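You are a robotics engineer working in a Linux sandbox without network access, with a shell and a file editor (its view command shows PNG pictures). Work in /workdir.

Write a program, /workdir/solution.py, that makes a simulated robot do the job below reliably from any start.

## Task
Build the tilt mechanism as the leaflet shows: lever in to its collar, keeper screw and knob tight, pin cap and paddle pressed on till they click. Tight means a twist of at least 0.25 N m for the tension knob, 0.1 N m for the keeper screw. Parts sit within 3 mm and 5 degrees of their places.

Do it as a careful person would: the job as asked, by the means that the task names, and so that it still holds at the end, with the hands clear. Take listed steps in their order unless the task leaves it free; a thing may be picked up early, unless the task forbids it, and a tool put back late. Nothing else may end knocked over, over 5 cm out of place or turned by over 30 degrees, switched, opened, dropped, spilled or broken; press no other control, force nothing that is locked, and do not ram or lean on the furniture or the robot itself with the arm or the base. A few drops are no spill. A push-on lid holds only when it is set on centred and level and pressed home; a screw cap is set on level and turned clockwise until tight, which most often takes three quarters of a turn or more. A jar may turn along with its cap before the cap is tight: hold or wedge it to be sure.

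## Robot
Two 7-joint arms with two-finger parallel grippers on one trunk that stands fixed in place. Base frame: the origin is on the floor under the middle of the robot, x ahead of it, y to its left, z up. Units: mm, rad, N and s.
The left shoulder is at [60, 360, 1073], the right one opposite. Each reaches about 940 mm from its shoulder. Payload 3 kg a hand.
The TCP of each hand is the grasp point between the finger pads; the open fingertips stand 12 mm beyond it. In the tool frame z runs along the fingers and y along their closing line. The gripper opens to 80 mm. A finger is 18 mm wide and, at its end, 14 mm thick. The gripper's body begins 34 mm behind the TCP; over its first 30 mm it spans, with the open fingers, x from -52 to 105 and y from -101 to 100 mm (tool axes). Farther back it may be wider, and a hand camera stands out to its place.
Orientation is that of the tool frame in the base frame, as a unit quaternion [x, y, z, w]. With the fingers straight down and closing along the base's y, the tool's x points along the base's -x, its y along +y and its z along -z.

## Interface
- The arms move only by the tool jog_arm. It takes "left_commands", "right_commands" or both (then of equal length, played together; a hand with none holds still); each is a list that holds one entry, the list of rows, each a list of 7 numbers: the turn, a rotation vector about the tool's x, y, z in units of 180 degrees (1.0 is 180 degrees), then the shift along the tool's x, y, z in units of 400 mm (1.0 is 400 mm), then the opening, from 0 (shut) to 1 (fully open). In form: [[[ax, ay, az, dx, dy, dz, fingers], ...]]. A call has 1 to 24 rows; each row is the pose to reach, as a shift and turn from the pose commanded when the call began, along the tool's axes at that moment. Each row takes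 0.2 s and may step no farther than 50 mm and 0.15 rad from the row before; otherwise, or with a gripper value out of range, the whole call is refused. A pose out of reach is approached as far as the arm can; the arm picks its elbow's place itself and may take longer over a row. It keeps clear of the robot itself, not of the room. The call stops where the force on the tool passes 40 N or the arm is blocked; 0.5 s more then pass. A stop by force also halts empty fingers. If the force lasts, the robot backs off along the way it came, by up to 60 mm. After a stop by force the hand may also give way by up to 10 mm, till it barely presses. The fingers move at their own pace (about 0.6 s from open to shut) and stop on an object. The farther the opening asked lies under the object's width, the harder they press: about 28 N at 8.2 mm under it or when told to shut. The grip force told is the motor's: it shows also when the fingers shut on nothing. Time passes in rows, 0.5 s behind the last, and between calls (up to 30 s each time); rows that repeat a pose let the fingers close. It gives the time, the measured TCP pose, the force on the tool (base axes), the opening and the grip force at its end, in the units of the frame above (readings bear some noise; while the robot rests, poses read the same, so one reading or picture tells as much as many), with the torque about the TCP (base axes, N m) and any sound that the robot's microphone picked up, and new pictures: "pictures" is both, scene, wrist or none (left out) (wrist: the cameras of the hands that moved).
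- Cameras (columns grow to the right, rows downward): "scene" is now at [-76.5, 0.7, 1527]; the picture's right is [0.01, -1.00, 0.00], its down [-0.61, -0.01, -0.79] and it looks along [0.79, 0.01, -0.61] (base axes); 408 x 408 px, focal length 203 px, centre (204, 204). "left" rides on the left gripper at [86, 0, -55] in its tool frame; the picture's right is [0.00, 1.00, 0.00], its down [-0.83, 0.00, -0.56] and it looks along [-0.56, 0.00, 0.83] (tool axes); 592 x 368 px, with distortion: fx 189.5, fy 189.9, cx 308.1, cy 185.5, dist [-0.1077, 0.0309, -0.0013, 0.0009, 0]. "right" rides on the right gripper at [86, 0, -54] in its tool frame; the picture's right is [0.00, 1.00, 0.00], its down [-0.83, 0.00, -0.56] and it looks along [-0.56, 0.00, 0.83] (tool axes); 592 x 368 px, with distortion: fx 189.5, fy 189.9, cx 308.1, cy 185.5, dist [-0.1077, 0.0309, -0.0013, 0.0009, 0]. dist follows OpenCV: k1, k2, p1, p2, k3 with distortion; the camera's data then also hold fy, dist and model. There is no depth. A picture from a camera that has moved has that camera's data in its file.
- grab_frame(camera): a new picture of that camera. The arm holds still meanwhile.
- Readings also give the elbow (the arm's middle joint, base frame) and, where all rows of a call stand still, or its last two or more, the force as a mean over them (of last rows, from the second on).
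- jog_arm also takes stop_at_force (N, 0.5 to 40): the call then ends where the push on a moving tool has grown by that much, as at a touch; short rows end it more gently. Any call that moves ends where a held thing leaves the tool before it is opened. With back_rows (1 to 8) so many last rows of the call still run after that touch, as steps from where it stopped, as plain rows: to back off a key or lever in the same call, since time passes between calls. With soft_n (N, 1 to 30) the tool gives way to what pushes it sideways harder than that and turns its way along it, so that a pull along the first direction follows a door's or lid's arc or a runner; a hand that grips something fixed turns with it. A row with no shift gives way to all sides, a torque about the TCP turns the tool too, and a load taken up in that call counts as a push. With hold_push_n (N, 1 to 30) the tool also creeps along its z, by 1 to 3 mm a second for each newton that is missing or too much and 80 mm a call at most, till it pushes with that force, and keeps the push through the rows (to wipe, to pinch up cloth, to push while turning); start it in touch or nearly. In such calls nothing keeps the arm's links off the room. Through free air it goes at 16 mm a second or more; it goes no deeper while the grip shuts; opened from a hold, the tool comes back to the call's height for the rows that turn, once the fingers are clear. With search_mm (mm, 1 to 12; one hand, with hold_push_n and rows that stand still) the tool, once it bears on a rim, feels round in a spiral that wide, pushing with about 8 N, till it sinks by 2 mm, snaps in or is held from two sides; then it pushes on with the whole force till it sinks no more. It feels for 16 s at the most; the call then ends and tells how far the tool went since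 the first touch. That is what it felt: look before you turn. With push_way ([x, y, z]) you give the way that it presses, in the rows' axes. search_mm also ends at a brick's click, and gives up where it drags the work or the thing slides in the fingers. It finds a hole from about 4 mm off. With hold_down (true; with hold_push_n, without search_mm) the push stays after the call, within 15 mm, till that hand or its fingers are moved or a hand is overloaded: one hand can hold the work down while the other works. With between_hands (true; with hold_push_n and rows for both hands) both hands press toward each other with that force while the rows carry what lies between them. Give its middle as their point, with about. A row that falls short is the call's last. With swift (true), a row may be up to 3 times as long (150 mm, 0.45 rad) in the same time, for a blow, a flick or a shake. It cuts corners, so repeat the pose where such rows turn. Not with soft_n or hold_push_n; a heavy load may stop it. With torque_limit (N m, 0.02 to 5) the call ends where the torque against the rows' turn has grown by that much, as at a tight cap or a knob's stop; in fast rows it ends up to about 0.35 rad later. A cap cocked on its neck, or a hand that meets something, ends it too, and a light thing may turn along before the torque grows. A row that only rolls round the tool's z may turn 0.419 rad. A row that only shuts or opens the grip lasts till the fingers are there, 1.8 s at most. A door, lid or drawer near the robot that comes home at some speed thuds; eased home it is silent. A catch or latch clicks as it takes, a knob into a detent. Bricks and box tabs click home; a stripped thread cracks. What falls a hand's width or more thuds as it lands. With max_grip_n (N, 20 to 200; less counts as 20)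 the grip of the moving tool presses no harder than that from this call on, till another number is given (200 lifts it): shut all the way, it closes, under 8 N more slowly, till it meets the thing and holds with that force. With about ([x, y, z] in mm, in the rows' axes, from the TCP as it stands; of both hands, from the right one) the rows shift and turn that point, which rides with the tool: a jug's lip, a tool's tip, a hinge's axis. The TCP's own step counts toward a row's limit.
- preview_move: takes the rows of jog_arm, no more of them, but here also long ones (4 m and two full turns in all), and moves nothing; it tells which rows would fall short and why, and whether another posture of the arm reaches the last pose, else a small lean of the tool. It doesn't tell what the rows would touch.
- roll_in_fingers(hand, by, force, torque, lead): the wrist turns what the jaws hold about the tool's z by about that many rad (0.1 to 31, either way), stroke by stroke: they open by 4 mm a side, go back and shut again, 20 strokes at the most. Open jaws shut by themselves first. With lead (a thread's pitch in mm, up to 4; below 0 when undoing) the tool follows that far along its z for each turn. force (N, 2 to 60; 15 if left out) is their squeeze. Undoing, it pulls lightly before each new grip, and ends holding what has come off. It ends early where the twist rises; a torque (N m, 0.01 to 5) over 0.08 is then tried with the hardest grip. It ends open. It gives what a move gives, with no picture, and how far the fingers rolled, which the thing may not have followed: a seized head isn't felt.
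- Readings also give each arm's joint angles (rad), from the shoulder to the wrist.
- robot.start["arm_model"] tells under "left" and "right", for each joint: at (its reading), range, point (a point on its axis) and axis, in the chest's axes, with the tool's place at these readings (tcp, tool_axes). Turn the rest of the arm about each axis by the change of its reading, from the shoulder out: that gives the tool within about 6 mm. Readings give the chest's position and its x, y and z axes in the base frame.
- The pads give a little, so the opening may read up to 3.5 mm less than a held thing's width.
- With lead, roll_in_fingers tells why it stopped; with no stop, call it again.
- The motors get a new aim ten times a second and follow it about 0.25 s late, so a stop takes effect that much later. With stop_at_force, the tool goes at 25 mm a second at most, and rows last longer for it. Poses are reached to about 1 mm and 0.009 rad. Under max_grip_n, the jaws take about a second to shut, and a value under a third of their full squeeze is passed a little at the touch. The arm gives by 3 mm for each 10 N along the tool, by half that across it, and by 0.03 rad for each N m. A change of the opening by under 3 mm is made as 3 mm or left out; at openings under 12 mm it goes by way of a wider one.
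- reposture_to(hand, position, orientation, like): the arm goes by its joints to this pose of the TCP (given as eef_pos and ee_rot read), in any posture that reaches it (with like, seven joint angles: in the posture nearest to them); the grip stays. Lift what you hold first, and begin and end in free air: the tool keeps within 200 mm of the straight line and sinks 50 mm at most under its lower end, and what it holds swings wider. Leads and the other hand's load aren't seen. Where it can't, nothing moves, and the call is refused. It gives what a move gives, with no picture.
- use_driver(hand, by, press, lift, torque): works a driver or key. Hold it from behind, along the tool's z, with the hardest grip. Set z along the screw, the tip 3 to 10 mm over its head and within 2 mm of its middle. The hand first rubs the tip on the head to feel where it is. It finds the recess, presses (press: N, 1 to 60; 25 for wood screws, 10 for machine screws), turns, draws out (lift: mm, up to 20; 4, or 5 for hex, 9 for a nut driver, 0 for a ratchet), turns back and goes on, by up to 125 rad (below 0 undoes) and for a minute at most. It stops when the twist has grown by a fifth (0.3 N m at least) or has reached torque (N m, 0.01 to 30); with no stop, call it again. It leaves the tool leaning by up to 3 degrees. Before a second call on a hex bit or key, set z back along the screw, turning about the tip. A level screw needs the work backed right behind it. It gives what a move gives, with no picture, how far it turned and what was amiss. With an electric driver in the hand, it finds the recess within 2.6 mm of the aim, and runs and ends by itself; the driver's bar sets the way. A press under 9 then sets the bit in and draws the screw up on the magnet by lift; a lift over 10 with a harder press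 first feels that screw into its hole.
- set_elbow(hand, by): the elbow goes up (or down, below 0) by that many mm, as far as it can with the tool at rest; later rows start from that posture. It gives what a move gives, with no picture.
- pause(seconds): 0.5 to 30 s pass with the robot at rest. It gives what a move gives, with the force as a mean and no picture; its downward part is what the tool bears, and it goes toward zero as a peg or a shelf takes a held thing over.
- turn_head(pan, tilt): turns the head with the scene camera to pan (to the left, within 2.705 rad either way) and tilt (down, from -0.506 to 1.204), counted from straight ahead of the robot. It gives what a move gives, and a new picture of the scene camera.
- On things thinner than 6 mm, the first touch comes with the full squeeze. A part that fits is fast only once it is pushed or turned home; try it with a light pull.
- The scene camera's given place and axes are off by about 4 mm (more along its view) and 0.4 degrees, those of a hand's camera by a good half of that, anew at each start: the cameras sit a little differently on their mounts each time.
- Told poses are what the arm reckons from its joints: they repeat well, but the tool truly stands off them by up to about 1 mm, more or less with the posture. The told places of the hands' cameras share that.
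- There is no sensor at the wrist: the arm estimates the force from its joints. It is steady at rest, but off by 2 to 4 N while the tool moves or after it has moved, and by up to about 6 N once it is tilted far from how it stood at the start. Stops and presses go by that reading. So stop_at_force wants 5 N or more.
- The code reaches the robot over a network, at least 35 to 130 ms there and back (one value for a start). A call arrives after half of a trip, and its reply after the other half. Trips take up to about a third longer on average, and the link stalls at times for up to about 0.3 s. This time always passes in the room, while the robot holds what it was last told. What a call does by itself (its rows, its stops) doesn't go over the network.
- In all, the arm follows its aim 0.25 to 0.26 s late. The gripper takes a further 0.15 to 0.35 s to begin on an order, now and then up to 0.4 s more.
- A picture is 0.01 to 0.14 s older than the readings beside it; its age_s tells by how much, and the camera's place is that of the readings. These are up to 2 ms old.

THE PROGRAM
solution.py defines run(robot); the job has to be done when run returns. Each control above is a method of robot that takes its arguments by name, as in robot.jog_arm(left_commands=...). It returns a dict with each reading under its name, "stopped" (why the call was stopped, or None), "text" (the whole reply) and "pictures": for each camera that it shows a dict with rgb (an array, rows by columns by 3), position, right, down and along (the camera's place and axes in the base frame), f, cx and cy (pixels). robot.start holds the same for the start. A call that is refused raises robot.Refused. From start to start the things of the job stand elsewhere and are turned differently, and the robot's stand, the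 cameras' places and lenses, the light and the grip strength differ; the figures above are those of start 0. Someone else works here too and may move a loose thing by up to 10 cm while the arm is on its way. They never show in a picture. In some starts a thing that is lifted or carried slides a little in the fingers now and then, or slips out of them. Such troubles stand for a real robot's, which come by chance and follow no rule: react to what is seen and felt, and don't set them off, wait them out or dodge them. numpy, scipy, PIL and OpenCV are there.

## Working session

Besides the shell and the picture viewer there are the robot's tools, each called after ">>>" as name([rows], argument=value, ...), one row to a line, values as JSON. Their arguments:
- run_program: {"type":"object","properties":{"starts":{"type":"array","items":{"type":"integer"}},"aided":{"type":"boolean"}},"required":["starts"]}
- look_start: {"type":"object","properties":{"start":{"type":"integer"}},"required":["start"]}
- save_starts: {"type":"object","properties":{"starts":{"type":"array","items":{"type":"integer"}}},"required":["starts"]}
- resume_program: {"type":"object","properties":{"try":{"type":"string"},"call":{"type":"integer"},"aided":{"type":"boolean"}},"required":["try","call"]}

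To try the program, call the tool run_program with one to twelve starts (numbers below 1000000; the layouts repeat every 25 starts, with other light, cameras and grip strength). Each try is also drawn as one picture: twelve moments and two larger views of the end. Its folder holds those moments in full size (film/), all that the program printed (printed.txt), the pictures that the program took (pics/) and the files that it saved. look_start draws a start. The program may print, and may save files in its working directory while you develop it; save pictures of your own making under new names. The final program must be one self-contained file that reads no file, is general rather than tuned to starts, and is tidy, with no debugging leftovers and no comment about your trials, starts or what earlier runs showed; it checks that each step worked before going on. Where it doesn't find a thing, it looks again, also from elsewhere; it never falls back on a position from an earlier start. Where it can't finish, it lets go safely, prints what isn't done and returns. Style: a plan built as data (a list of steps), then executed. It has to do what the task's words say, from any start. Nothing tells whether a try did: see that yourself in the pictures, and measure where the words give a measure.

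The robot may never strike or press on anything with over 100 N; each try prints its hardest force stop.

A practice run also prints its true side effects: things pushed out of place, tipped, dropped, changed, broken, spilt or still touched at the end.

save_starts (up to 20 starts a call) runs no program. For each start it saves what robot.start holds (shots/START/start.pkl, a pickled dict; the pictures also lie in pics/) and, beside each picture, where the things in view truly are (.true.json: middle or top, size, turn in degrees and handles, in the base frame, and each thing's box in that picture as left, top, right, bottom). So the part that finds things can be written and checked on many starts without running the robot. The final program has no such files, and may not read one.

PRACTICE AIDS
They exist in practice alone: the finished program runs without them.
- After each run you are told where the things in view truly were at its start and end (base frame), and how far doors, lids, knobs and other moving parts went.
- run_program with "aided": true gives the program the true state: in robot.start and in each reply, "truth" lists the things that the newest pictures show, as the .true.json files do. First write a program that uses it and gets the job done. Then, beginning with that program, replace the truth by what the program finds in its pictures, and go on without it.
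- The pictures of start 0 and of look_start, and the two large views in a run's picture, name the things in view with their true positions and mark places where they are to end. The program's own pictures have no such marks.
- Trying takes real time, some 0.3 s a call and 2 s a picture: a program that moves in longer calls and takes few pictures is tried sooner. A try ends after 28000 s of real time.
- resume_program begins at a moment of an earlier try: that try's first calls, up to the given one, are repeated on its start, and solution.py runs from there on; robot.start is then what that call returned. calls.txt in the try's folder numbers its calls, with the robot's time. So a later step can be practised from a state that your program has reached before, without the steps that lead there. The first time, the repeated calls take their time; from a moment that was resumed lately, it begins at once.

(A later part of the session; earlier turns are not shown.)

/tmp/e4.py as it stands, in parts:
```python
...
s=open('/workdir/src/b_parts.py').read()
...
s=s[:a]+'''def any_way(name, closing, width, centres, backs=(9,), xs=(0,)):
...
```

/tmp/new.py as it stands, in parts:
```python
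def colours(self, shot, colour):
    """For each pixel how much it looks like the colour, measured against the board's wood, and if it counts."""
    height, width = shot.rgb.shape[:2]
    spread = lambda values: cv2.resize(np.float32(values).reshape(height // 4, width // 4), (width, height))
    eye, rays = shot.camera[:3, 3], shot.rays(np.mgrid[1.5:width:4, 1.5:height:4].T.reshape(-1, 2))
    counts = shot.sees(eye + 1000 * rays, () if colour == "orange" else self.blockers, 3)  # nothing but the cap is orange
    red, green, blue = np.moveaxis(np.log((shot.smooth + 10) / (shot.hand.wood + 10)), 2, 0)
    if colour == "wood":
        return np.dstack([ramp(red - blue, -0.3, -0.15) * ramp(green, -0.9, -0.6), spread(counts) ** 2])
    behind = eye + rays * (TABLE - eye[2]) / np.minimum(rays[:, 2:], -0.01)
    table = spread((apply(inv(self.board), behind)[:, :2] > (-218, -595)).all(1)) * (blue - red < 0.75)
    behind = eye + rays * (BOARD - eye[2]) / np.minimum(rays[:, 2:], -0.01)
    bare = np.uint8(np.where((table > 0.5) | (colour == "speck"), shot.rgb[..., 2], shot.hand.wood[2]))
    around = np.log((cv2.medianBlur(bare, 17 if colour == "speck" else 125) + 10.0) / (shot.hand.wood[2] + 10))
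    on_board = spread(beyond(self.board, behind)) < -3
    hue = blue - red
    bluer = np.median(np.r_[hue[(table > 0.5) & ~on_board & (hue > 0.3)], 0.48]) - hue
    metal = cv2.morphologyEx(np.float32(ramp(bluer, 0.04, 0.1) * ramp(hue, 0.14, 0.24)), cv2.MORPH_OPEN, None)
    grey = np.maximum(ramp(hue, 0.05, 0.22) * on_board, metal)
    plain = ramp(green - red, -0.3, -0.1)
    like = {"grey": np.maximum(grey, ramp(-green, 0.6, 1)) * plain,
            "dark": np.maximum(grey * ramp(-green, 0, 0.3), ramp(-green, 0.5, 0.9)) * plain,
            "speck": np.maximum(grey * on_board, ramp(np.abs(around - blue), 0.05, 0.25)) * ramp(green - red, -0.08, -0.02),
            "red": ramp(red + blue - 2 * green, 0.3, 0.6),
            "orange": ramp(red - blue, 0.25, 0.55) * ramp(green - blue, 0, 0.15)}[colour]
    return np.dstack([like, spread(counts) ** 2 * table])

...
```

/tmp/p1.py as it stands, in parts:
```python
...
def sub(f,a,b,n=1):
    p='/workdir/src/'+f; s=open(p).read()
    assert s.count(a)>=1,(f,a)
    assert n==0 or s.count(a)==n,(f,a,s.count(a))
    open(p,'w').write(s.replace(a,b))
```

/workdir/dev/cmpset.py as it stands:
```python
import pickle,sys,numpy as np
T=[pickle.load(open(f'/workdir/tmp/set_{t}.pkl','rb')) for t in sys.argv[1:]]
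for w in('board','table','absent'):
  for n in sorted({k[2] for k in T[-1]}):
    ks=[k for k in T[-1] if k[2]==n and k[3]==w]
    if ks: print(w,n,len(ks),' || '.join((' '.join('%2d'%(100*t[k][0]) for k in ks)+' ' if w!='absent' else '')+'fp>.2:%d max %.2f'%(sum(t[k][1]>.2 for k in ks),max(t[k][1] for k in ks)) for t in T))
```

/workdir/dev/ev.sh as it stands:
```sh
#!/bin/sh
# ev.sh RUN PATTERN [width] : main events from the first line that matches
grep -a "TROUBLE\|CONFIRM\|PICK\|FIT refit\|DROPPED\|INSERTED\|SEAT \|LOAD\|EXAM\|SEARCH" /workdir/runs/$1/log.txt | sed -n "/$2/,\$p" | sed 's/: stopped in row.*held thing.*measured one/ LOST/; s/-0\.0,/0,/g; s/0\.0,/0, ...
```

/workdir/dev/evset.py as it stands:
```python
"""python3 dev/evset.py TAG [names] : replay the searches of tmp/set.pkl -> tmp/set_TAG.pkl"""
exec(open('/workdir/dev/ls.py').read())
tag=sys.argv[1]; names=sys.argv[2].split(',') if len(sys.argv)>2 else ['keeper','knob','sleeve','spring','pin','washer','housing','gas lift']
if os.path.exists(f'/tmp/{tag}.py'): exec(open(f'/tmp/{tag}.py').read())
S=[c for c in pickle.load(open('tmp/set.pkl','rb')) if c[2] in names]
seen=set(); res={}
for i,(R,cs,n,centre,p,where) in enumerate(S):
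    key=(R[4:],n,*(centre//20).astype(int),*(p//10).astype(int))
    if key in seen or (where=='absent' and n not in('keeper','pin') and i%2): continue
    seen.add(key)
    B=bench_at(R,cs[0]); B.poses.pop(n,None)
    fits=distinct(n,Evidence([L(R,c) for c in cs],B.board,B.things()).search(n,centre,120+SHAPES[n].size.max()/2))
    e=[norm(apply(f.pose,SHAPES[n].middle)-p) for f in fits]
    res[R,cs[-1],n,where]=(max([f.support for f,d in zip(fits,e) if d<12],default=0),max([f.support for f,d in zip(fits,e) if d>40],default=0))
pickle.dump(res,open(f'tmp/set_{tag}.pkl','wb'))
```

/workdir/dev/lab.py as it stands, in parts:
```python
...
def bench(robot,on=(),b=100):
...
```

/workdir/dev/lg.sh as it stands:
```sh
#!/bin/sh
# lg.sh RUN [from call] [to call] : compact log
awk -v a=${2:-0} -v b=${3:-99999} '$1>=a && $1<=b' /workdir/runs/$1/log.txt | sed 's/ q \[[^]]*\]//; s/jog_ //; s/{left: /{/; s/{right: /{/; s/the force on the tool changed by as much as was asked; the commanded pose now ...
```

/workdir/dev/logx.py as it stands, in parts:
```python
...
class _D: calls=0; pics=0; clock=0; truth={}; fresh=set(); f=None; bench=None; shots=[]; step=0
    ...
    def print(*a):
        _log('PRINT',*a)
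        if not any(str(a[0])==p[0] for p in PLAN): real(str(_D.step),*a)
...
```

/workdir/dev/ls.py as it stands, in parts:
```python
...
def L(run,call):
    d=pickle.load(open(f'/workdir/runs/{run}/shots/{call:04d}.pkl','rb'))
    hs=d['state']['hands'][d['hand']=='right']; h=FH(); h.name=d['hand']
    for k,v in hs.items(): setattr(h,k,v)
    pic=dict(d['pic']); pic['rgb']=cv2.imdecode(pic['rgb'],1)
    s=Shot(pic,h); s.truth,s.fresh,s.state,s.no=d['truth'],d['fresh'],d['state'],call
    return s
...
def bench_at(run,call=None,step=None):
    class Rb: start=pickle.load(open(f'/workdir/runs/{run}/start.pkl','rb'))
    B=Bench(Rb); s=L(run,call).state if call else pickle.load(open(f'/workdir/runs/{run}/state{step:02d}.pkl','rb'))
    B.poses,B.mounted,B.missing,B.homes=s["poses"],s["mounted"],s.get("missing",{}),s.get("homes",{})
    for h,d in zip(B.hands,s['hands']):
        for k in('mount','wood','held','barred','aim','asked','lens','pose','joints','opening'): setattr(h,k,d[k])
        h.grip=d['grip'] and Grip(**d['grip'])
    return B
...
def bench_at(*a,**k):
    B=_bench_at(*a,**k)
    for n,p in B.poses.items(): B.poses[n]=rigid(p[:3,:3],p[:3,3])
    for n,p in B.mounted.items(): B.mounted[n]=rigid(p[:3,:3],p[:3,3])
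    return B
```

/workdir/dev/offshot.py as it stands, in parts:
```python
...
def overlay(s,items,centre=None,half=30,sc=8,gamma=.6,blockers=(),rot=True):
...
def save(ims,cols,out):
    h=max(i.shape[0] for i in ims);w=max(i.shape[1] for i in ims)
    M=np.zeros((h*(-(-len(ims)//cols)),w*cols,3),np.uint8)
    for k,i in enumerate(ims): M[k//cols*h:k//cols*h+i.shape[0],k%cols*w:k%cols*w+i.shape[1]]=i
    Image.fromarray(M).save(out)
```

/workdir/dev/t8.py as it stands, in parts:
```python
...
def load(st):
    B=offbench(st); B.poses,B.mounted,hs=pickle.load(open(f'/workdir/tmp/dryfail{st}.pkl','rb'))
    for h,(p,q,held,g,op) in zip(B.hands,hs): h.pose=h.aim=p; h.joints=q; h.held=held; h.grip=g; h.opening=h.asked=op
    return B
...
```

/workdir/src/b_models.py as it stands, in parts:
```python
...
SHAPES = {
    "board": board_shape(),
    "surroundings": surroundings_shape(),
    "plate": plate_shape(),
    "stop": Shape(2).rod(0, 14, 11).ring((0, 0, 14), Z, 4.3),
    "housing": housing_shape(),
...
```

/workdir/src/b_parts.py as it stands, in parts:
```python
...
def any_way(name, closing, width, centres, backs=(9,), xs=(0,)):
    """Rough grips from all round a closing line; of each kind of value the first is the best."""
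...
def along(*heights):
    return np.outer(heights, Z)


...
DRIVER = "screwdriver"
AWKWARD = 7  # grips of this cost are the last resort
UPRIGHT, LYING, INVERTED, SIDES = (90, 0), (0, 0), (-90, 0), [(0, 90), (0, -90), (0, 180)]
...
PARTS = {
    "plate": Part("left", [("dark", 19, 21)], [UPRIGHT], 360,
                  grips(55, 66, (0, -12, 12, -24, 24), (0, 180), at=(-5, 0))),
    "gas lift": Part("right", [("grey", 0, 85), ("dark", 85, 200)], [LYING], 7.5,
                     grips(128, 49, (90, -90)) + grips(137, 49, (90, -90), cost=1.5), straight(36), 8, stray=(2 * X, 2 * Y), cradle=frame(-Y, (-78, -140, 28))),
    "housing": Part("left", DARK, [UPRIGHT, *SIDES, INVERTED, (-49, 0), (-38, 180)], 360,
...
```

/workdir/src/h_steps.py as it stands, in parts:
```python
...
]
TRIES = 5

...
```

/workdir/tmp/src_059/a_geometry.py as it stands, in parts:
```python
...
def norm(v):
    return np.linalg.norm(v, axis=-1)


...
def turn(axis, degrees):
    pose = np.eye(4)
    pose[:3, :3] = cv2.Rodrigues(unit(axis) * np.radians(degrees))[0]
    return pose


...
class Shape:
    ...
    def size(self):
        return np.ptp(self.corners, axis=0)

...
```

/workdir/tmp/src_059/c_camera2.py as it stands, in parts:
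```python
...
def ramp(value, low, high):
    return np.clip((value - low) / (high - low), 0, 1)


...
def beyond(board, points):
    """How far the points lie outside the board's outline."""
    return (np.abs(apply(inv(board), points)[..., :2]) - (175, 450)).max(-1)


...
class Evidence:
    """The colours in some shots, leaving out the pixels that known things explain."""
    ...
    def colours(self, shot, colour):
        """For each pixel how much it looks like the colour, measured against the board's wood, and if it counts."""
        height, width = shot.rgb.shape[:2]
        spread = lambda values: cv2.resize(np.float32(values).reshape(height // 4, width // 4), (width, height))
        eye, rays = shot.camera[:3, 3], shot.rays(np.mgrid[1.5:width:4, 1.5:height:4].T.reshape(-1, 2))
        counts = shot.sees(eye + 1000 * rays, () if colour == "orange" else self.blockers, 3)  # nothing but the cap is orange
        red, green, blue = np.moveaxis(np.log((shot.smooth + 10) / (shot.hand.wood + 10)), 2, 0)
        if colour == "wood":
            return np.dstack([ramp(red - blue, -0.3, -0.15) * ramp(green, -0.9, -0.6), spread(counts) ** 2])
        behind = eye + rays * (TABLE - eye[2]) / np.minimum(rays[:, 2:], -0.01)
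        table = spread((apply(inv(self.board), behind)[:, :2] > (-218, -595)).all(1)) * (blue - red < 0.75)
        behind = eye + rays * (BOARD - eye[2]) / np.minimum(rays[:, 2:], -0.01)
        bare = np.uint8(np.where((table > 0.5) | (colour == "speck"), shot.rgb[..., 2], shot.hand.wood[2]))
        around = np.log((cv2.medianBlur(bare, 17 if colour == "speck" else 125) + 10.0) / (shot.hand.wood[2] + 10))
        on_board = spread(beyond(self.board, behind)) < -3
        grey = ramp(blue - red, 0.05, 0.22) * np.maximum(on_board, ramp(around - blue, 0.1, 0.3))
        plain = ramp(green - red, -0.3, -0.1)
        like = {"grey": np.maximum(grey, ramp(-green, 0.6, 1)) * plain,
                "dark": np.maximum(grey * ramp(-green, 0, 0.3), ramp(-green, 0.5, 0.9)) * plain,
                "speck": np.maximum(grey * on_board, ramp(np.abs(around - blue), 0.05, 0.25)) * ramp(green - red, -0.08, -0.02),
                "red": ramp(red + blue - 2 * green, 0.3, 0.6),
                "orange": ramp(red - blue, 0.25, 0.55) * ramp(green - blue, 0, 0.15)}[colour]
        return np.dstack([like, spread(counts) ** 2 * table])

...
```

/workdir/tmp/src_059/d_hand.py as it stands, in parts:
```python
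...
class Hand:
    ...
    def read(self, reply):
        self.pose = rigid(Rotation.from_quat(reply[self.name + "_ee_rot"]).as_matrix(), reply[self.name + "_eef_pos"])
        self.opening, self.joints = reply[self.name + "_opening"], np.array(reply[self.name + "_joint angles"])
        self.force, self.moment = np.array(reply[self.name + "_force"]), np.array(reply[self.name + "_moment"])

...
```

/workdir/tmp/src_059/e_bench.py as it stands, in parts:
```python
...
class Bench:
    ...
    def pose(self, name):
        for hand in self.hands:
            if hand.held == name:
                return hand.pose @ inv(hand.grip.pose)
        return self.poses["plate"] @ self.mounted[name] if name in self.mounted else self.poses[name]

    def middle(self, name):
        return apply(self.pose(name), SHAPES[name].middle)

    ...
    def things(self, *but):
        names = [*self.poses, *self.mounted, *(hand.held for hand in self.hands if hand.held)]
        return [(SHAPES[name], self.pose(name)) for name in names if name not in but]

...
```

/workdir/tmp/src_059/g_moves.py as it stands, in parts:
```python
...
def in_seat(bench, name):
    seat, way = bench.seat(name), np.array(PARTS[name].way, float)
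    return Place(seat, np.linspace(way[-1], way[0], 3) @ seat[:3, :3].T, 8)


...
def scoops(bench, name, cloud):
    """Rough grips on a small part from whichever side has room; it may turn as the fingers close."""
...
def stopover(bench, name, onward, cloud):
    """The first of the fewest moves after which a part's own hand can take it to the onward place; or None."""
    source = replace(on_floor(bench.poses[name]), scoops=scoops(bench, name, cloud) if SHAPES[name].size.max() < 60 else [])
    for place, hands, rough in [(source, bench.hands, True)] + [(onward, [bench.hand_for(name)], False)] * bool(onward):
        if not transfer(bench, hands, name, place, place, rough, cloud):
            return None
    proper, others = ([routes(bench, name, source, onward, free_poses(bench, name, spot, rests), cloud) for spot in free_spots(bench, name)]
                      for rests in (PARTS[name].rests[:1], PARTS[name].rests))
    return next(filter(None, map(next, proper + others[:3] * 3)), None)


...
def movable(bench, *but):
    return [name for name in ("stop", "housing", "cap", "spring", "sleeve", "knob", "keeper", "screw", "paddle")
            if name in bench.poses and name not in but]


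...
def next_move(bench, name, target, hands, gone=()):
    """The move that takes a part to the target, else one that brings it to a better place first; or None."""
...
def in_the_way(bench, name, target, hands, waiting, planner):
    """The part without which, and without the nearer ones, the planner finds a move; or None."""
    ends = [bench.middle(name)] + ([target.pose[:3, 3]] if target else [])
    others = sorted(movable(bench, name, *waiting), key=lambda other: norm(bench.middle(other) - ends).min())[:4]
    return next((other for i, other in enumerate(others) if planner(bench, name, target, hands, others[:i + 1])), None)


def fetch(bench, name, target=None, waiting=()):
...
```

```bash
cd /workdir; export OMP_NUM_THREADS=1; cat > /tmp/a.py <<'E'
exec(open('/workdir/dev/ls.py').read())
exec(open('/tmp/new.py').read())
res=pickle.load(open('tmp/set_new.pkl','rb')); S={(R,cs[-1]):(cs,p) for R,cs,n,centre,p,where in pickle.load(open('tmp/set.pkl','rb'))}
ims=[]; seen=set()
for (R,c,n,w),(hit,fp) in res.items():
    if w!='absent' and hit<0.2 or fp>0.28:
        cs,p=S[R,c]; print(R,c,n,w,p,round(hit,2),round(fp,2))
        if (R,n,*p) in seen or w=='absent': continue
        seen.add((R,n,*p)); s=L(R,c); B=bench_at(R,c); B.poses.pop(n,None)
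        im=overlay(s,[],p,half=40,sc=2.5,gamma=1); cv2.putText(im,f'{R[:3]}_{R[9:]} {c} {n}',(2,14),0,.45,(255,0,0),1)
        lay=Evidence([s],B.board,B.things()).colours(s,PARTS[n].paints[0][0]); s.rgb=np.dstack([255*lay[...,0]*lay[...,1]]*2+[255*(1-lay[...,1])])
        ims+=[im,overlay(s,[],p,half=40,sc=2.5,gamma=1)]
save(ims,6,'/tmp/o.png')
E
python3 /tmp/a.py
```

```text
031_start3 120 housing board [682. 265. 778.] 0 0.09
033_start14 407 washer board [766. 310. 758.] 0.18 0.0
033_start14 442 washer board [766. 310. 758.] 0.18 0.02
033_start8 181 pin board [631. 419. 767.] 0.15 0.16
033_start8 190 pin board [631. 419. 767.] 0.14 0.18
033_start8 246 pin absent [631. 419. 767.] 0.0 0.39
038_start29 315 sleeve board [797. 488. 839.] 0 0.08
038_start29 319 sleeve table [804. 563. 838.] 0 0.11
038_start29 323 sleeve board [847. 397. 838.] 0 0.31
038_start29 334 sleeve table [612. 549. 838.] 0 0.11
038_start29 338 sleeve board [622. 352. 838.] 0 0.12
038_start29 342 sleeve table [816. 667. 855.] 0 0.03
038_start29 346 sleeve table [612. 720. 839.] 0 0.06
038_start29 350 sleeve board [816. 175. 838.] 0 0.11
038_start29 354 sleeve board [651. 217. 838.] 0 0.04
038_start29 359 sleeve board [830.  70. 821.] 0 0.15
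038_start29 363 sleeve board [629.  27. 839.] 0 0.11
038_start29 409 sleeve table [614. 550. 838.] 0 0.13
038_start29 434 sleeve board [829.  69. 822.] 0 0.12
038_start29 518 sleeve board [830.  69. 822.] 0 0.11
038_start29 522 sleeve board [630.  27. 838.] 0 0.09
038_start29 552 sleeve board [797. 490. 838.] 0 0.14
038_start29 600 sleeve board [625.   2. 837.] 0 0.12
059_start66 781 keeper board [651.  29. 813.] 0 0.02
059_start66 785 keeper board [651.  29. 813.] 0 0.04
059_start66 789 keeper board [651.  29. 813.] 0 0.04
059_start78 487 washer board [799. 411. 751.] 0.69 0.3
059_start81 340 spring board [844. 347. 766.] 0.16 0
059_start81 538 sleeve table [602. 596. 763.] 0.15 0
```

View /tmp/o.png

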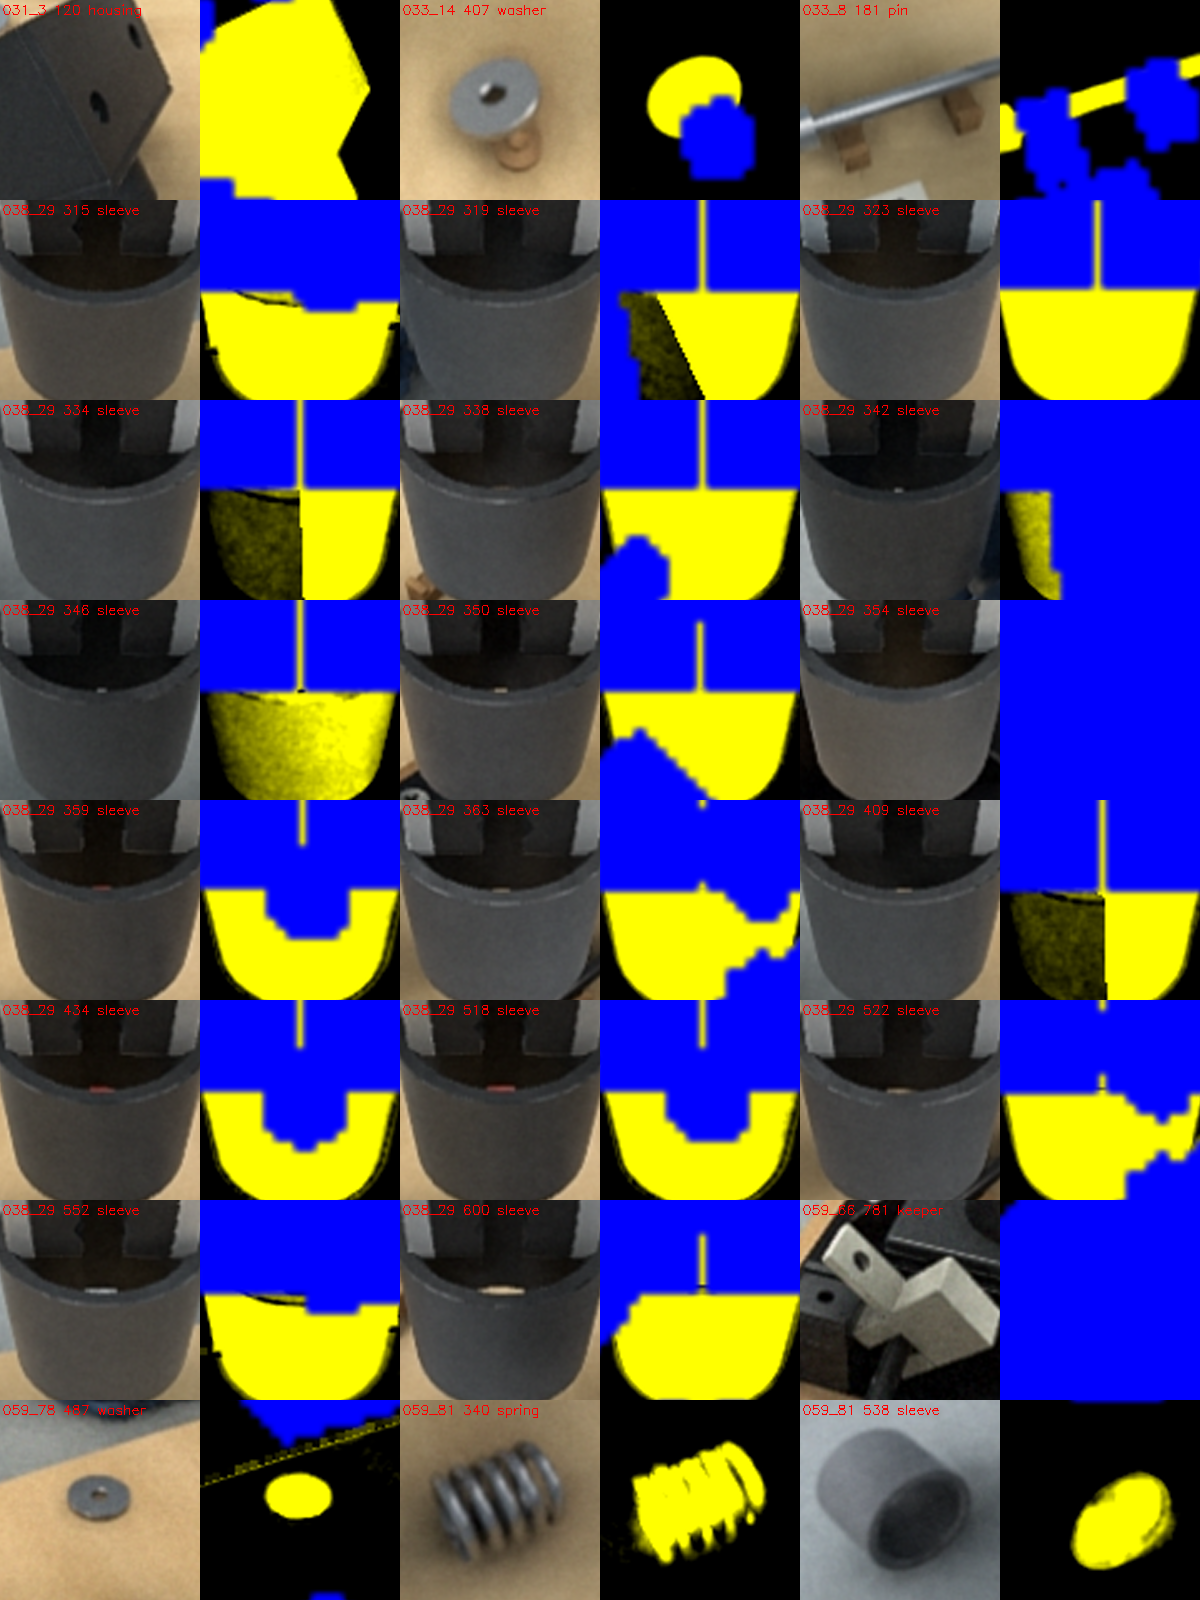

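```bash
cd /workdir; export OMP_NUM_THREADS=1; python3 - <<'E'
s=open('/tmp/new.py').read()
open('/tmp/both.py','w').write(s.replace('ramp(bluer, 0.04, 0.1) * ramp','np.maximum(ramp(bluer, 0.04, 0.1), ramp(around - blue, 0.1, 0.3)) * ramp'))
open('/tmp/both2.py','w').write(s.replace('ramp(bluer, 0.04, 0.1) * ramp','np.maximum(ramp(bluer, 0.04, 0.1), 0.7 * ramp(around - blue, 0.1, 0.3)) * ramp'))
E
python3 dev/evset.py both & python3 dev/evset.py both2; wait; python3 dev/cmpset.py both both2
```

```text
board housing 1  0 fp>.2:0 max 0.09 ||  0 fp>.2:0 max 0.09
board keeper 3  0  0  0 fp>.2:0 max 0.04 ||  0  0  0 fp>.2:0 max 0.04
board knob 6 36 39 30 41 36 46 fp>.2:0 max 0.00 || 36 39 30 41 36 40 fp>.2:0 max 0.00
board pin 2 14 13 fp>.2:0 max 0.18 || 14 13 fp>.2:0 max 0.18
board sleeve 13  0  0  0  0  0  0  0  0  0  0  0  0 47 fp>.2:1 max 0.31 ||  0  0  0  0  0  0  0  0  0  0  0  0 47 fp>.2:1 max 0.31
board spring 8 39 53 55 51 37 23 24 16 fp>.2:0 max 0.03 || 39 53 55 51 37 23 24 16 fp>.2:0 max 0.03
board washer 4 18 33 18 69 fp>.2:1 max 0.28 || 18 33 18 69 fp>.2:1 max 0.27
table keeper 4 40 36 39 35 fp>.2:0 max 0.00 || 40 36 39 35 fp>.2:0 max 0.00
table knob 5 31 35 43 34 25 fp>.2:0 max 0.00 || 31 35 44 34 30 fp>.2:0 max 0.00
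table sleeve 10 66 62  0  0  0  0  0 27 73 39 fp>.2:0 max 0.19 || 66 62  0  0  0  0  0 61 73 20 fp>.2:0 max 0.14
absent gas lift 15 fp>.2:0 max 0.05 || fp>.2:0 max 0.05
absent housing 12 fp>.2:0 max 0.13 || fp>.2:0 max 0.13
absent keeper 25 fp>.2:4 max 0.27 || fp>.2:4 max 0.26
absent knob 8 fp>.2:0 max 0.05 || fp>.2:0 max 0.04
absent pin 15 fp>.2:3 max 0.43 || fp>.2:2 max 0.43
absent sleeve 6 fp>.2:1 max 0.21 || fp>.2:0 max 0.17
absent spring 6 fp>.2:0 max 0.11 || fp>.2:0 max 0.08
```

```bash
cd /workdir; export OMP_NUM_THREADS=1; cat > /tmp/e.py <<'E'
exec(open('/tmp/p1.py').read())
sub('c_camera2.py','''        on_board = spread(beyond(self.board, behind)) < -3
        grey = ramp(blue - red, 0.05, 0.22) * np.maximum(on_board, ramp(around - blue, 0.1, 0.3))
''','''        on_board, hue = spread(beyond(self.board, behind)) < -3, blue - red
        table_hue = np.median(np.r_[hue[(table > 0.5) & ~on_board & (hue > 0.3)], 0.48])
        unlike_table = np.maximum(ramp(table_hue - hue, 0.04, 0.1), ramp(around - blue, 0.1, 0.3)) * ramp(hue, 0.14, 0.24)
        grey = np.maximum(ramp(hue, 0.05, 0.22) * on_board, cv2.morphologyEx(np.float32(unlike_table), cv2.MORPH_OPEN, None))
''')
sub('g_moves.py','''scoops=scoops(bench, name, cloud) if SHAPES[name].size.max() < 60 else [])''','''scoops=scoops(bench, name, cloud) if name in PEBBLES else [])''')
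sub('b_parts.py','''AWKWARD = 7 ''','''PEBBLES = ("stop", "cap", "washer", "knob", "keeper", "screw")  # small and solid enough to be taken from any side
AWKWARD = 7 ''')
sub('g_moves.py','''    others = sorted(movable(bench, name, *waiting), key=lambda other: norm(bench.middle(other) - ends).min())[:4]
''','''    others = sorted(movable(bench, name, *waiting), key=lambda other: norm(bench.middle(other) - ends).min())[:4]
    if planner is next_move and "gas lift" in set(bench.poses) - {name, *waiting}:  # last, as it may roll outside its cradle
        others.append("gas lift")
''')
sub('h_steps.py','TRIES = 5','TRIES = 7')
E
python3 /tmp/e.py; cat > /tmp/a.py <<'E'
exec(open('/workdir/dev/ls.py').read())
R='059_start81'; B=bench_at(R,1105); B.poses['paddle']=B.missing.get('paddle',B.poses.get('paddle'))
def show(m): return m and (m.hand.name,round(m.cost,1),round(m.grip.width),m.grip.rough,(m.source@m.grip.pose)[:3,2].round(2).tolist(),(m.source@m.grip.pose)[2,1].round(2),m.target.pose[:3,3].round())
t=time.time(); T=in_seat(B,'paddle'); print(show(next_move(B,'paddle',T,[B.right])),time.time()-t)
print(in_the_way(B,'paddle',T,[B.right],(),next_move),time.time()-t)
print(show(next_move(B,'gas lift',None,[B.right])),time.time()-t)
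n=len(PARTS['paddle'].grips)
for d in(12,-12): PARTS['paddle'].grips+=any_way('paddle',turn(Z,d)[:3,1],42.6,along(55,66))
print(n,len(PARTS['paddle'].grips)); print(show(next_move(B,'paddle',T,[B.right])),time.time()-t)
E
python3 /tmp/a.py; cat src/e_bench.py | sed -n 1,110p
```

```text
None 0.41552066802978516
gas lift 0.8554575443267822
('right', np.float64(-0.1), 49, False, [0.26, 0.01, -0.97], np.float64(-0.26), array([ 766., -529.,  764.])) 1.1217725276947021
148 220
None 1.5398621559143066


# ---------------------------------------------------------------- the bench: where things are, and the ways between them

class Bench:
    """What is known of the table, and motions that keep clear of it."""

    def __init__(self, robot):
        self.hands = self.left, self.right = Hand(robot, "left"), Hand(robot, "right")
        self.left.other, self.right.other = self.right, self.left
        self.poses = {}  # the board and the loose things
        self.mounted = {}  # the parts on the plate, in its frame
        self.missing = {}  # where parts that are being looked for were last; the hands still keep clear of there
        self.rivals = {}  # other places at which the survey saw something like a part
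        self.watcher = None  # the hand that last measured the plate
        self.homes = {}  # where things lay before they were first taken
        self.screw_tight = False

    @property
    def board(self):
        return self.poses["board"]

    def hand_for(self, name):
        if name == DRIVER and name in self.poses and self.middle(name)[1] > self.board[1, 3] + 60:
            return self.left
        return getattr(self, PARTS[name].hand)

    def pose(self, name):
        for hand in self.hands:
            if hand.held == name:
                return hand.pose @ inv(hand.grip.pose)
        return self.poses["plate"] @ self.mounted[name] if name in self.mounted else self.poses[name]

    def middle(self, name):
        return apply(self.pose(name), SHAPES[name].middle)

    def seat(self, name):
        if name == "paddle":
            return self.pose("lever") @ inv(SEATS["lever"]) @ SEATS[name]
        return self.poses["plate"] @ SEATS[name]

    def things(self, *but):
        names = [*self.poses, *self.mounted, *(hand.held for hand in self.hands if hand.held)]
        return [(SHAPES[name], self.pose(name)) for name in names if name not in but]

    def points(self, *but):
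        ghosts = [(SHAPES[name], pose) for name, pose in self.missing.items()]
        return np.vstack([apply(pose, shape.cloud) for shape, pose in self.things(*but) + ghosts])

    def cloud(self, hand, *but):
        """Points on everything that the hand must not meet."""
        other = hand.other
        arm = other.arm.links(other.joints[None])[0][:, None] + 75 * unit(np.indices((3, 3, 3)).reshape(3, -1).T - 1)
        return np.vstack([self.points(hand.held, *but), apply(other.pose, other.shape().cloud), arm.reshape(-1, 3)])

    def headroom(self, shape, pose):
        corners = apply(pose, shape.corners)
        return (corners[:, 2] - floor(self.board, corners, 1.5)).min()

    def room(self, hand, tool, cloud):
        """The room around a hand and its load."""
        bodies = [(hand.shape(), tool)] + ([(SHAPES[hand.held], tool @ inv(hand.grip.pose))] if hand.held else [])
        return min(min(gap(*body, cloud), self.headroom(*body)) for body in bodies)

    def rate(self, hand, ways, opening, cloud, costs=0, tight=1.0):
        """The index and the cost of the best of several ways, each a list of poses of the tool."""
        shape, best, least = hand.shape(min(opening, 80)), None, np.inf
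        costs = np.zeros(len(ways)) + costs
        open_ways = [i for i, way in enumerate(ways) if all(self.headroom(shape, tool) > 0.3 for tool in way)]
        if not open_ways:
            return best, least
        strain, joints = hand.arm.strain([ways[i][end] for end in (0, -1) for i in open_ways])
        costs = costs[open_ways] + strain.reshape(2, -1).max(0)
        costs += [3 * sum(map(hand.failures, ways[i])) for i in open_ways]
        links = hand.arm.links(joints[:len(open_ways)])
        for k in np.argsort(costs):
            if costs[k] - 0.3 >= least:
                break
            over = links[k][links[k][:, 0] > 460]
            if (over[:, 2] < BOARD + 75).any() or norm(cloud[::3, None] - links[k][-3:]).min() < 75:
                continue
            gaps = []
            for tool in ways[open_ways[k]]:
                gaps.append(gap(shape, tool, cloud))
                if gaps[-1] < tight:
                    break
            cost = costs[k] + 4 / (min(gaps) + 1) - 0.01 * np.mean(gaps) if min(gaps) >= tight else np.inf
            if cost < least:
                best, least = open_ways[k], cost
        return best, least

    def path(self, hand, start, goal, joints, cloud):
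        """Rows that rise as far as is needed to pass over things, and the last joints; None if there is no way."""
        ends = [(pose[:3, 3], self.room(hand, pose, cloud) - 1.5) for pose in (start, goal)]
        wanted = lambda pose: min(20, *(room + 0.1 * norm(pose[:3, 3] - end) for end, room in ends))
        needed = lambda pose: min(6, *(room + 0.03 * norm(pose[:3, 3] - end) - 1 for end, room in ends))
        raised = lambda pose, z: shift(0, 0, max(z - pose[2, 3], 0)) @ pose
        least = min(start[2, 3], goal[2, 3])
        if not hand.held and norm(goal[:2, 3] - start[:2, 3]) > 60:
            least = max(least, OVERHEAD + 15)
        best, most = None, -np.inf
        for back, z in itertools.product((0, 60), least + np.arange(0, 330, 22)):
            away, near = start @ shift(0, 0, -back), goal @ shift(0, 0, -back)
            across, last = hand.sweep(raised(away, z), raised(near, z), joints)
            if last is None:
                continue
            poses = hand.route([away, raised(away, z)], 20, start=start) + across + hand.route([near, goal], 20, start=across[-1])
            spare = np.inf
            for pose in poses:
                room = self.room(hand, pose, cloud)
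```

```bash
cd /workdir; sh dev/ev.sh 059_start77 "PICK gas" 170 | grep -v "SEARCH\|EXAM\|FIT" | head -24; echo; sh dev/ev.sh 059_start79 "PICK screwdriver" 170 | grep -v "SEARCH\|EXAM\|FIT" | head -24
```

```text
 902 2013.4 PICK gas lift right grip 0 w 49 lean 0 cost 0.9 to [693.0,158.1,821.1]
 915 2034.4 DROPPED gas lift [699.7,-111.2,862.3]
 915 2034.4 TROUBLE DROP gas lift mount>bring>fetch>pick
 925 2058.4 CONFIRM gas lift True err[-0.8,-0.5,-3.7] tilt 90 z [0,-1.0,-0.0]
 925 2058.4 PICK gas lift right grip 5 w 49 lean 3 cost 8.6 to [782.5,-481.3,764.4]
 934 2076.1 TROUBLE the right hand did not get through LOST mount>bring>fetch>set_down>approach>travel>follow
 945 2095.7 CONFIRM gas lift True err[-0.5,0.3,-3.7] tilt 90 z [0.02,-1.0,0.0]
 945 2095.7 PICK gas lift right grip 5 w 49 lean 4 cost 8.1 to [795.9,-431.3,764.4]
 955 2120.9 TROUBLE the right hand did not get through LOST mount>bring>fetch>set_down>approach>travel>follow
 963 2137.0 CONFIRM gas lift False z 
1028 2239.3 TROUBLE the gas lift is not to be found mount>bring>fetch>locate
1035 2256.1 CONFIRM gas lift False z 
1099 2358.7 TROUBLE the gas lift is not to be found mount>bring>fetch>locate

 635 1446.3 PICK screwdriver right grip 0 w 33 lean 22 cost 1.2 to [680,-130,920.0]
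 648 1468.8 DROPPED screwdriver [845.6,-101.0,845.5]
 648 1468.8 TROUBLE DROP screwdriver drive_screw>take_driver>pick_driver>fetch>pick
 652 1475.7 SEAT keeper True true-in-plate [-57.4,-46.6,59.0] want [-59.2,-45.5,57.8]
 654 1476.9 SEAT screw True true-in-plate [-74.7,-46.3,61.0] want [-75.3,-45.5,54.3]
 660 1489.0 CONFIRM screwdriver True err[1.3,-0.2,-5.2] tilt 0 z [-0.02,1.0,0.07]
 660 1489.0 PICK screwdriver right grip 0 w 33 lean 22 cost 0.9 to [680,-130,920.0]
 670 1507.0 LOAD screwdriver moved [-0.2,-1.1,1.0] err[0,2.9,-4.1] tilt 34
 686 1545.0 TROUBLE the left hand did not get through LOST drive_screw>take_driver>true_up>lay_driver>travel>follow
 691 1556.4 SEAT keeper True true-in-plate [-57.4,-46.6,59.0] want [-59.2,-45.5,57.8]
 693 1557.6 SEAT screw True true-in-plate [-74.7,-46.3,61.0] want [-75.3,-45.5,54.3]
 699 1570.5 CONFIRM screwdriver False z 
 770 1711.0 TROUBLE the screwdriver is not to be found drive_screw>take_driver>pick_driver>fetch>locate
 772 1716.0 SEAT keeper True true-in-plate [-57.4,-46.6,59.0] want [-59.2,-45.5,57.8]
 774 1717.2 SEAT screw True true-in-plate [-74.7,-46.3,61.0] want [-75.3,-45.5,54.3]
 780 1729.8 CONFIRM screwdriver False z 
 850 1868.0 TROUBLE the screwdriver is not to be found drive_screw>take_driver>pick_driver>fetch>locate
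 852 1873.2 SEAT keeper True true-in-plate [-57.4,-46.6,59.0] want [-59.2,-45.5,57.8]
 854 1874.6 SEAT screw True true-in-plate [-74.7,-46.3,61.0] want [-75.3,-45.5,54.3]
 859 1886.9 CONFIRM screwdriver False z 
 931 2033.7 TROUBLE the screwdriver is not to be found drive_screw>take_driver>pick_driver>fetch>locate
 936 2043.7 CONFIRM screwdriver False z 
1007 2191.6 TROUBLE the screwdriver is not to be found give_up>return_driver>pick_driver>fetch>locate
1012 2202.0 CONFIRM screwdriver False z 
```

```bash
cd /workdir; W=170 sh dev/lg.sh 059_start77 925 956 | grep -v "FIT check_load\|EXAM\|SEARCH\|view"; echo; W=170 sh dev/lg.sh 059_start79 668 687| grep -v "FIT check_load"
```

```text
 925 2058.4 CONFIRM gas lift True err[-0.8,-0.5,-3.7] tilt 90 z [0,-1.0,-0.0]
 925 2058.4 PICK gas lift right grip 5 w 49 lean 3 cost 8.6 to [782.5,-481.3,764.4]
926 2062.3 r {3} p [614.0,-108.6,877.0] z [0.37,0,-0.93] F [1.8,-0.7,-1.7] op 55.6 pick>travel>fingers
927 2065.9 r {15} p [695.5,-132.6,850.7] z [-0.06,0,-1.0] F [0.7,-0.2,-1.0] op 55.6 pick>travel>follow
928 2067.5 r {2,saf: np.float64(11.865852181379708)} p [695.6,-132.3,825.0] z [-0.06,0,-1.0] F [1.4,0.7,-1.3] op 55.6 pick>travel>follow
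929 2067.5 r LOOK pick>pick>pick
 929 2067.5 FIT refit gas lift shots [929] sup 0.20 n 51 moved [0.5,1.2,0.0] turned [0,0,0.0] err[-0.3,0.7,-3.7] tilt 90
930 2070.1 r {9,saf: 6} p [694.1,-131.4,782.8] z [-0.06,0,-1.0] F [0.2,0.5,0.2] op 55.6 pick>pick>feel
931 2071.4 r {4,saf: 6} p [693.2,-131.0,775.3] z [-0.06,0,-1.0] F [-0.5,1.0,-0.2] op 55.6 pick>pick>feel
932 2073.0 r {3} p [693.2,-131.1,775.3] z [-0.06,0,-1.0] F [-1.9,0.2,1.6] op 49.4 pick>pick>fingers
933 2074.6 r {5} p [692.7,-131.2,800.4] z [-0.06,0,-1.0] F [0.4,-2.1,-6.9] op 49.4 pick>pick>pick
934 2076.1 r {2,saf: np.float64(16.056500766340296)} p [693.0,-130.8,822.3] z [-0.06,0,-1.0] F [1.7,0.9,-1.5] op 33.8 STOP:row 2: the held thing left the tool; the comman
934 2076.1 TROUBLE the right hand did not get through: row 2: the held thing left the tool; the commanded pose is now the measured one approach>travel>follow
 934 2076.1 PRINT trouble: the right hand did not get through: row 2: the held thing left the tool; the commanded pose is now the measured one
 934 2076.1 PRINT stand the gas lift in the socket
 934 2076.1 ==== STEP -1 resume cpu 170
 935 2078.0 r {6} p [693.0,-131.0,822.3] z [-0.07,0,-1.0] F [1.7,0.5,-1.5] op 0.0 resume>recover>pinches
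 935 2078.0 ==== STEP 17 mount gas lift cpu 170
 939 2085.4 FIT fit_plate plate shots [939] sup 0.52 n 609 moved [0.2,0,-1.1] turned [0,0,0.0] err[-0.2,0.1,-1.0] dyaw -0.3 tilt 0
 945 2095.7 CONFIRM gas lift True err[-0.5,0.3,-3.7] tilt 90 z [0.02,-1.0,0.0]
 945 2095.7 PICK gas lift right grip 5 w 49 lean 4 cost 8.1 to [795.9,-431.3,764.4]
946 2103.9 r {3} p [735.2,-176.1,875.7] z [-0.18,0.32,-0.93] F [0.3,-1.0,-0.3] op 55.6 pick>travel>fingers
947 2105.2 r {3} p [719.1,-157.4,854.7] z [-0.13,0.19,-0.97] F [1.6,0.5,0.0] op 55.6 pick>travel>follow
948 2107.5 r {4,saf: np.float64(12.173413822996814)} p [697.3,-131.9,824.4] z [-0.06,0,-1.0] F [1.3,-1.0,-0.1] op 55.6 pick>travel>follow
949 2107.5 r LOOK pick>pick>pick
 949 2107.5 FIT refit gas lift shots [949] sup 0.27 n 56 moved [1.1,0.6,0.0] turned [0,0,-0.7] err[0.5,1.0,-3.7] tilt 90
950 2110.0 r {9,saf: 6} p [695.3,-131.2,782.9] z [-0.06,0,-1.0] F [0.8,-2.0,-1.6] op 55.6 pick>pick>feel
951 2111.4 r {4,saf: 6} p [695.2,-131.5,775.3] z [-0.06,0,-1.0] F [1.5,-0.4,-1.8] op 55.6 pick>pick>feel
952 2113.7 r {3} p [694.4,-131.4,774.8] z [-0.07,0,-1.0] F [1.0,-0.3,-1.4] op 49.4 pick>pick>fingers
953 2116.1 r {5} p [694.9,-131.5,800.7] z [-0.07,0,-1.0] F [0.2,-0.7,-6.4] op 49.4 pick>pick>pick
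954 2118.1 r {2,saf: np.float64(15.508891216252618)} p [695.0,-131.1,829.4] z [-0.07,0,-1.0] F [0.4,-1.4,-7.3] op 49.4 approach>travel>follow
955 2120.9 r {12} p [673.2,-408.5,829.8] z [-0.01,0,-1.0] F [1.5,-0.8,-2.2] op 7.8 STOP:row 12: the held thing left the tool; the commanded pose is now the measured one a
955 2120.9 TROUBLE the right hand did not get through: row 12: the held thing left the tool; the commanded pose is now the measured one approach>travel>follow
 955 2120.9 PRINT trouble: the right hand did not get through: row 12: the held thing left the tool; the commanded pose is now the measured one
 955 2120.9 PRINT stand the gas lift in the socket
 955 2120.9 ==== STEP -1 resume cpu 178
 956 2122.7 r {6} p [673.2,-408.7,829.7] z [-0.01,0,-1.0] F [1.3,-1.1,-1.7] op 0.0 ['heard: thud,thud'] resume>recover>pinches
 956 2122.7 ==== STEP 17 mount gas lift cpu 178

668 1504.3 r {5} p [847.6,-110.5,794.9] z [0.12,0.36,-0.92] F [-0.5,1.0,0.3] op 33.0 pick>pick>pick
669 1507.0 r {10} p [679.5,-17.3,1014.4] z [0,0.81,-0.59] F [1.7,1.5,0.6] op 33.0 hand_over>travel>follow
 670 1507.0 r LOOK drive_screw>take_driver>hand_over
 670 1507.0 LOAD screwdriver moved [-0.2,-1.1,1.0] err[0,2.9,-4.1] tilt 34
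671 1508.8 l {3} p [471.1,421.0,1040.4] z [0,0,-1.0] F [0.7,1.6,-0.5] op 45.8 hand_over>travel>fingers
672 1512.8 l {15} p [679.0,55.1,1061.7] z [0,-0.8,-0.6] F [0,1.4,-2.1] op 45.8 hand_over>travel>follow
 673 1512.8 l LOOK drive_screw>take_driver>hand_over
 673 1512.8 FIT hand_over screwdriver shots [670,673] sup 0.39 n 226 moved [0,-1.9,0.4] turned [-0.5,0.3,-0.4] err[-0.2,1.6,-2.7] tilt 34
674 1515.7 l {11,saf: 8} p [680.3,11.6,1028.4] z [-0.01,-0.81,-0.59] F [0.6,1.7,-0.6] op 45.8 take_driver>hand_over>feel
675 1517.3 l {3} p [680.4,11.3,1028.0] z [-0.01,-0.8,-0.59] F [1.6,2.8,-1.5] op 28.8 take_driver>hand_over>fingers
676 1518.8 r {3} p [680,-17.4,1014.2] z [0,0.81,-0.59] F [-1.1,3.4,3.9] op 46.1 hand_over>let_go>fingers
677 1521.2 r {9,saf: 12} p [679.9,-53.2,1040.1] z [0,0.81,-0.59] F [0.9,1.5,2.2] op 46.1 hand_over>let_go>feel
 678 1522.6 r {4} p [679.7,-92.9,1070.3] z [0,0.81,-0.59] F [-1.4,0.7,0.3] op 46.1 drive_screw>take_driver>hand_over
679 1526.9 r {18} p [469.6,-420.5,1039.8] z [0,0,-1.0] F [-0.3,2.5,1.1] op 46.1 hand_over>park>follow
680 1531.5 r repo {hand: right,position: [470,-420,1040.0],like: [-0.14645842820477697,-0.3675194183459223,0.0009409302236200276,2.5430329617869702,0.0004969650867337849,
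681 1535.8 l {17} p [733.1,330.8,953.8] z [0,0,-1.0] F [1.1,0,-0.7] op 28.8 approach>travel>follow
682 1539.4 l {24,saf: 5} p [733.8,331.0,928.5] z [0,0,-1.0] F [0.8,0.9,1.3] op 28.8 STOP:row 15: TOUCH true_up>sight_tip>feel
683 1541.0 l {5} p [733.7,330.6,973.5] z [0,0,-1.0] F [0.4,1.8,-2.4] op 28.8 true_up>true_up>sight_tip
684 1541.0 l LOOK true_up>true_up>sight_tip
 684 1541.0 TIP [1.0,0.2,179.5] op 28.8
685 1543.1 l {6,saf: np.float64(13.118584433059018)} p [715.6,325.4,983.3] z [0,0,-1.0] F [1.9,1.3,-1.4] op 28.8 lay_driver>travel>follow
686 1545.0 l {6} p [698.6,320.1,994.3] z [0,0,-1.0] F [2.7,1.8,-0.6] op 0.0 STOP:row 6: the held thing left the tool; the commanded pose is now the measured one lay_drive
686 1545.0 TROUBLE the left hand did not get through: row 6: the held thing left the tool; the commanded pose is now the measured one lay_driver>travel>follow
 686 1545.0 PRINT trouble: the left hand did not get through: row 6: the held thing left the tool; the commanded pose is now the measured one
 686 1545.0 PRINT tighten the keeper screw
 686 1545.0 ==== STEP -1 resume cpu 103
 687 1546.8 l {6} p [698.6,320.2,994.1] z [0,0,-1.0] F [2.7,1.8,-0.6] op 0.0 ['heard: thud,thud'] resume>recover>pinches
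```

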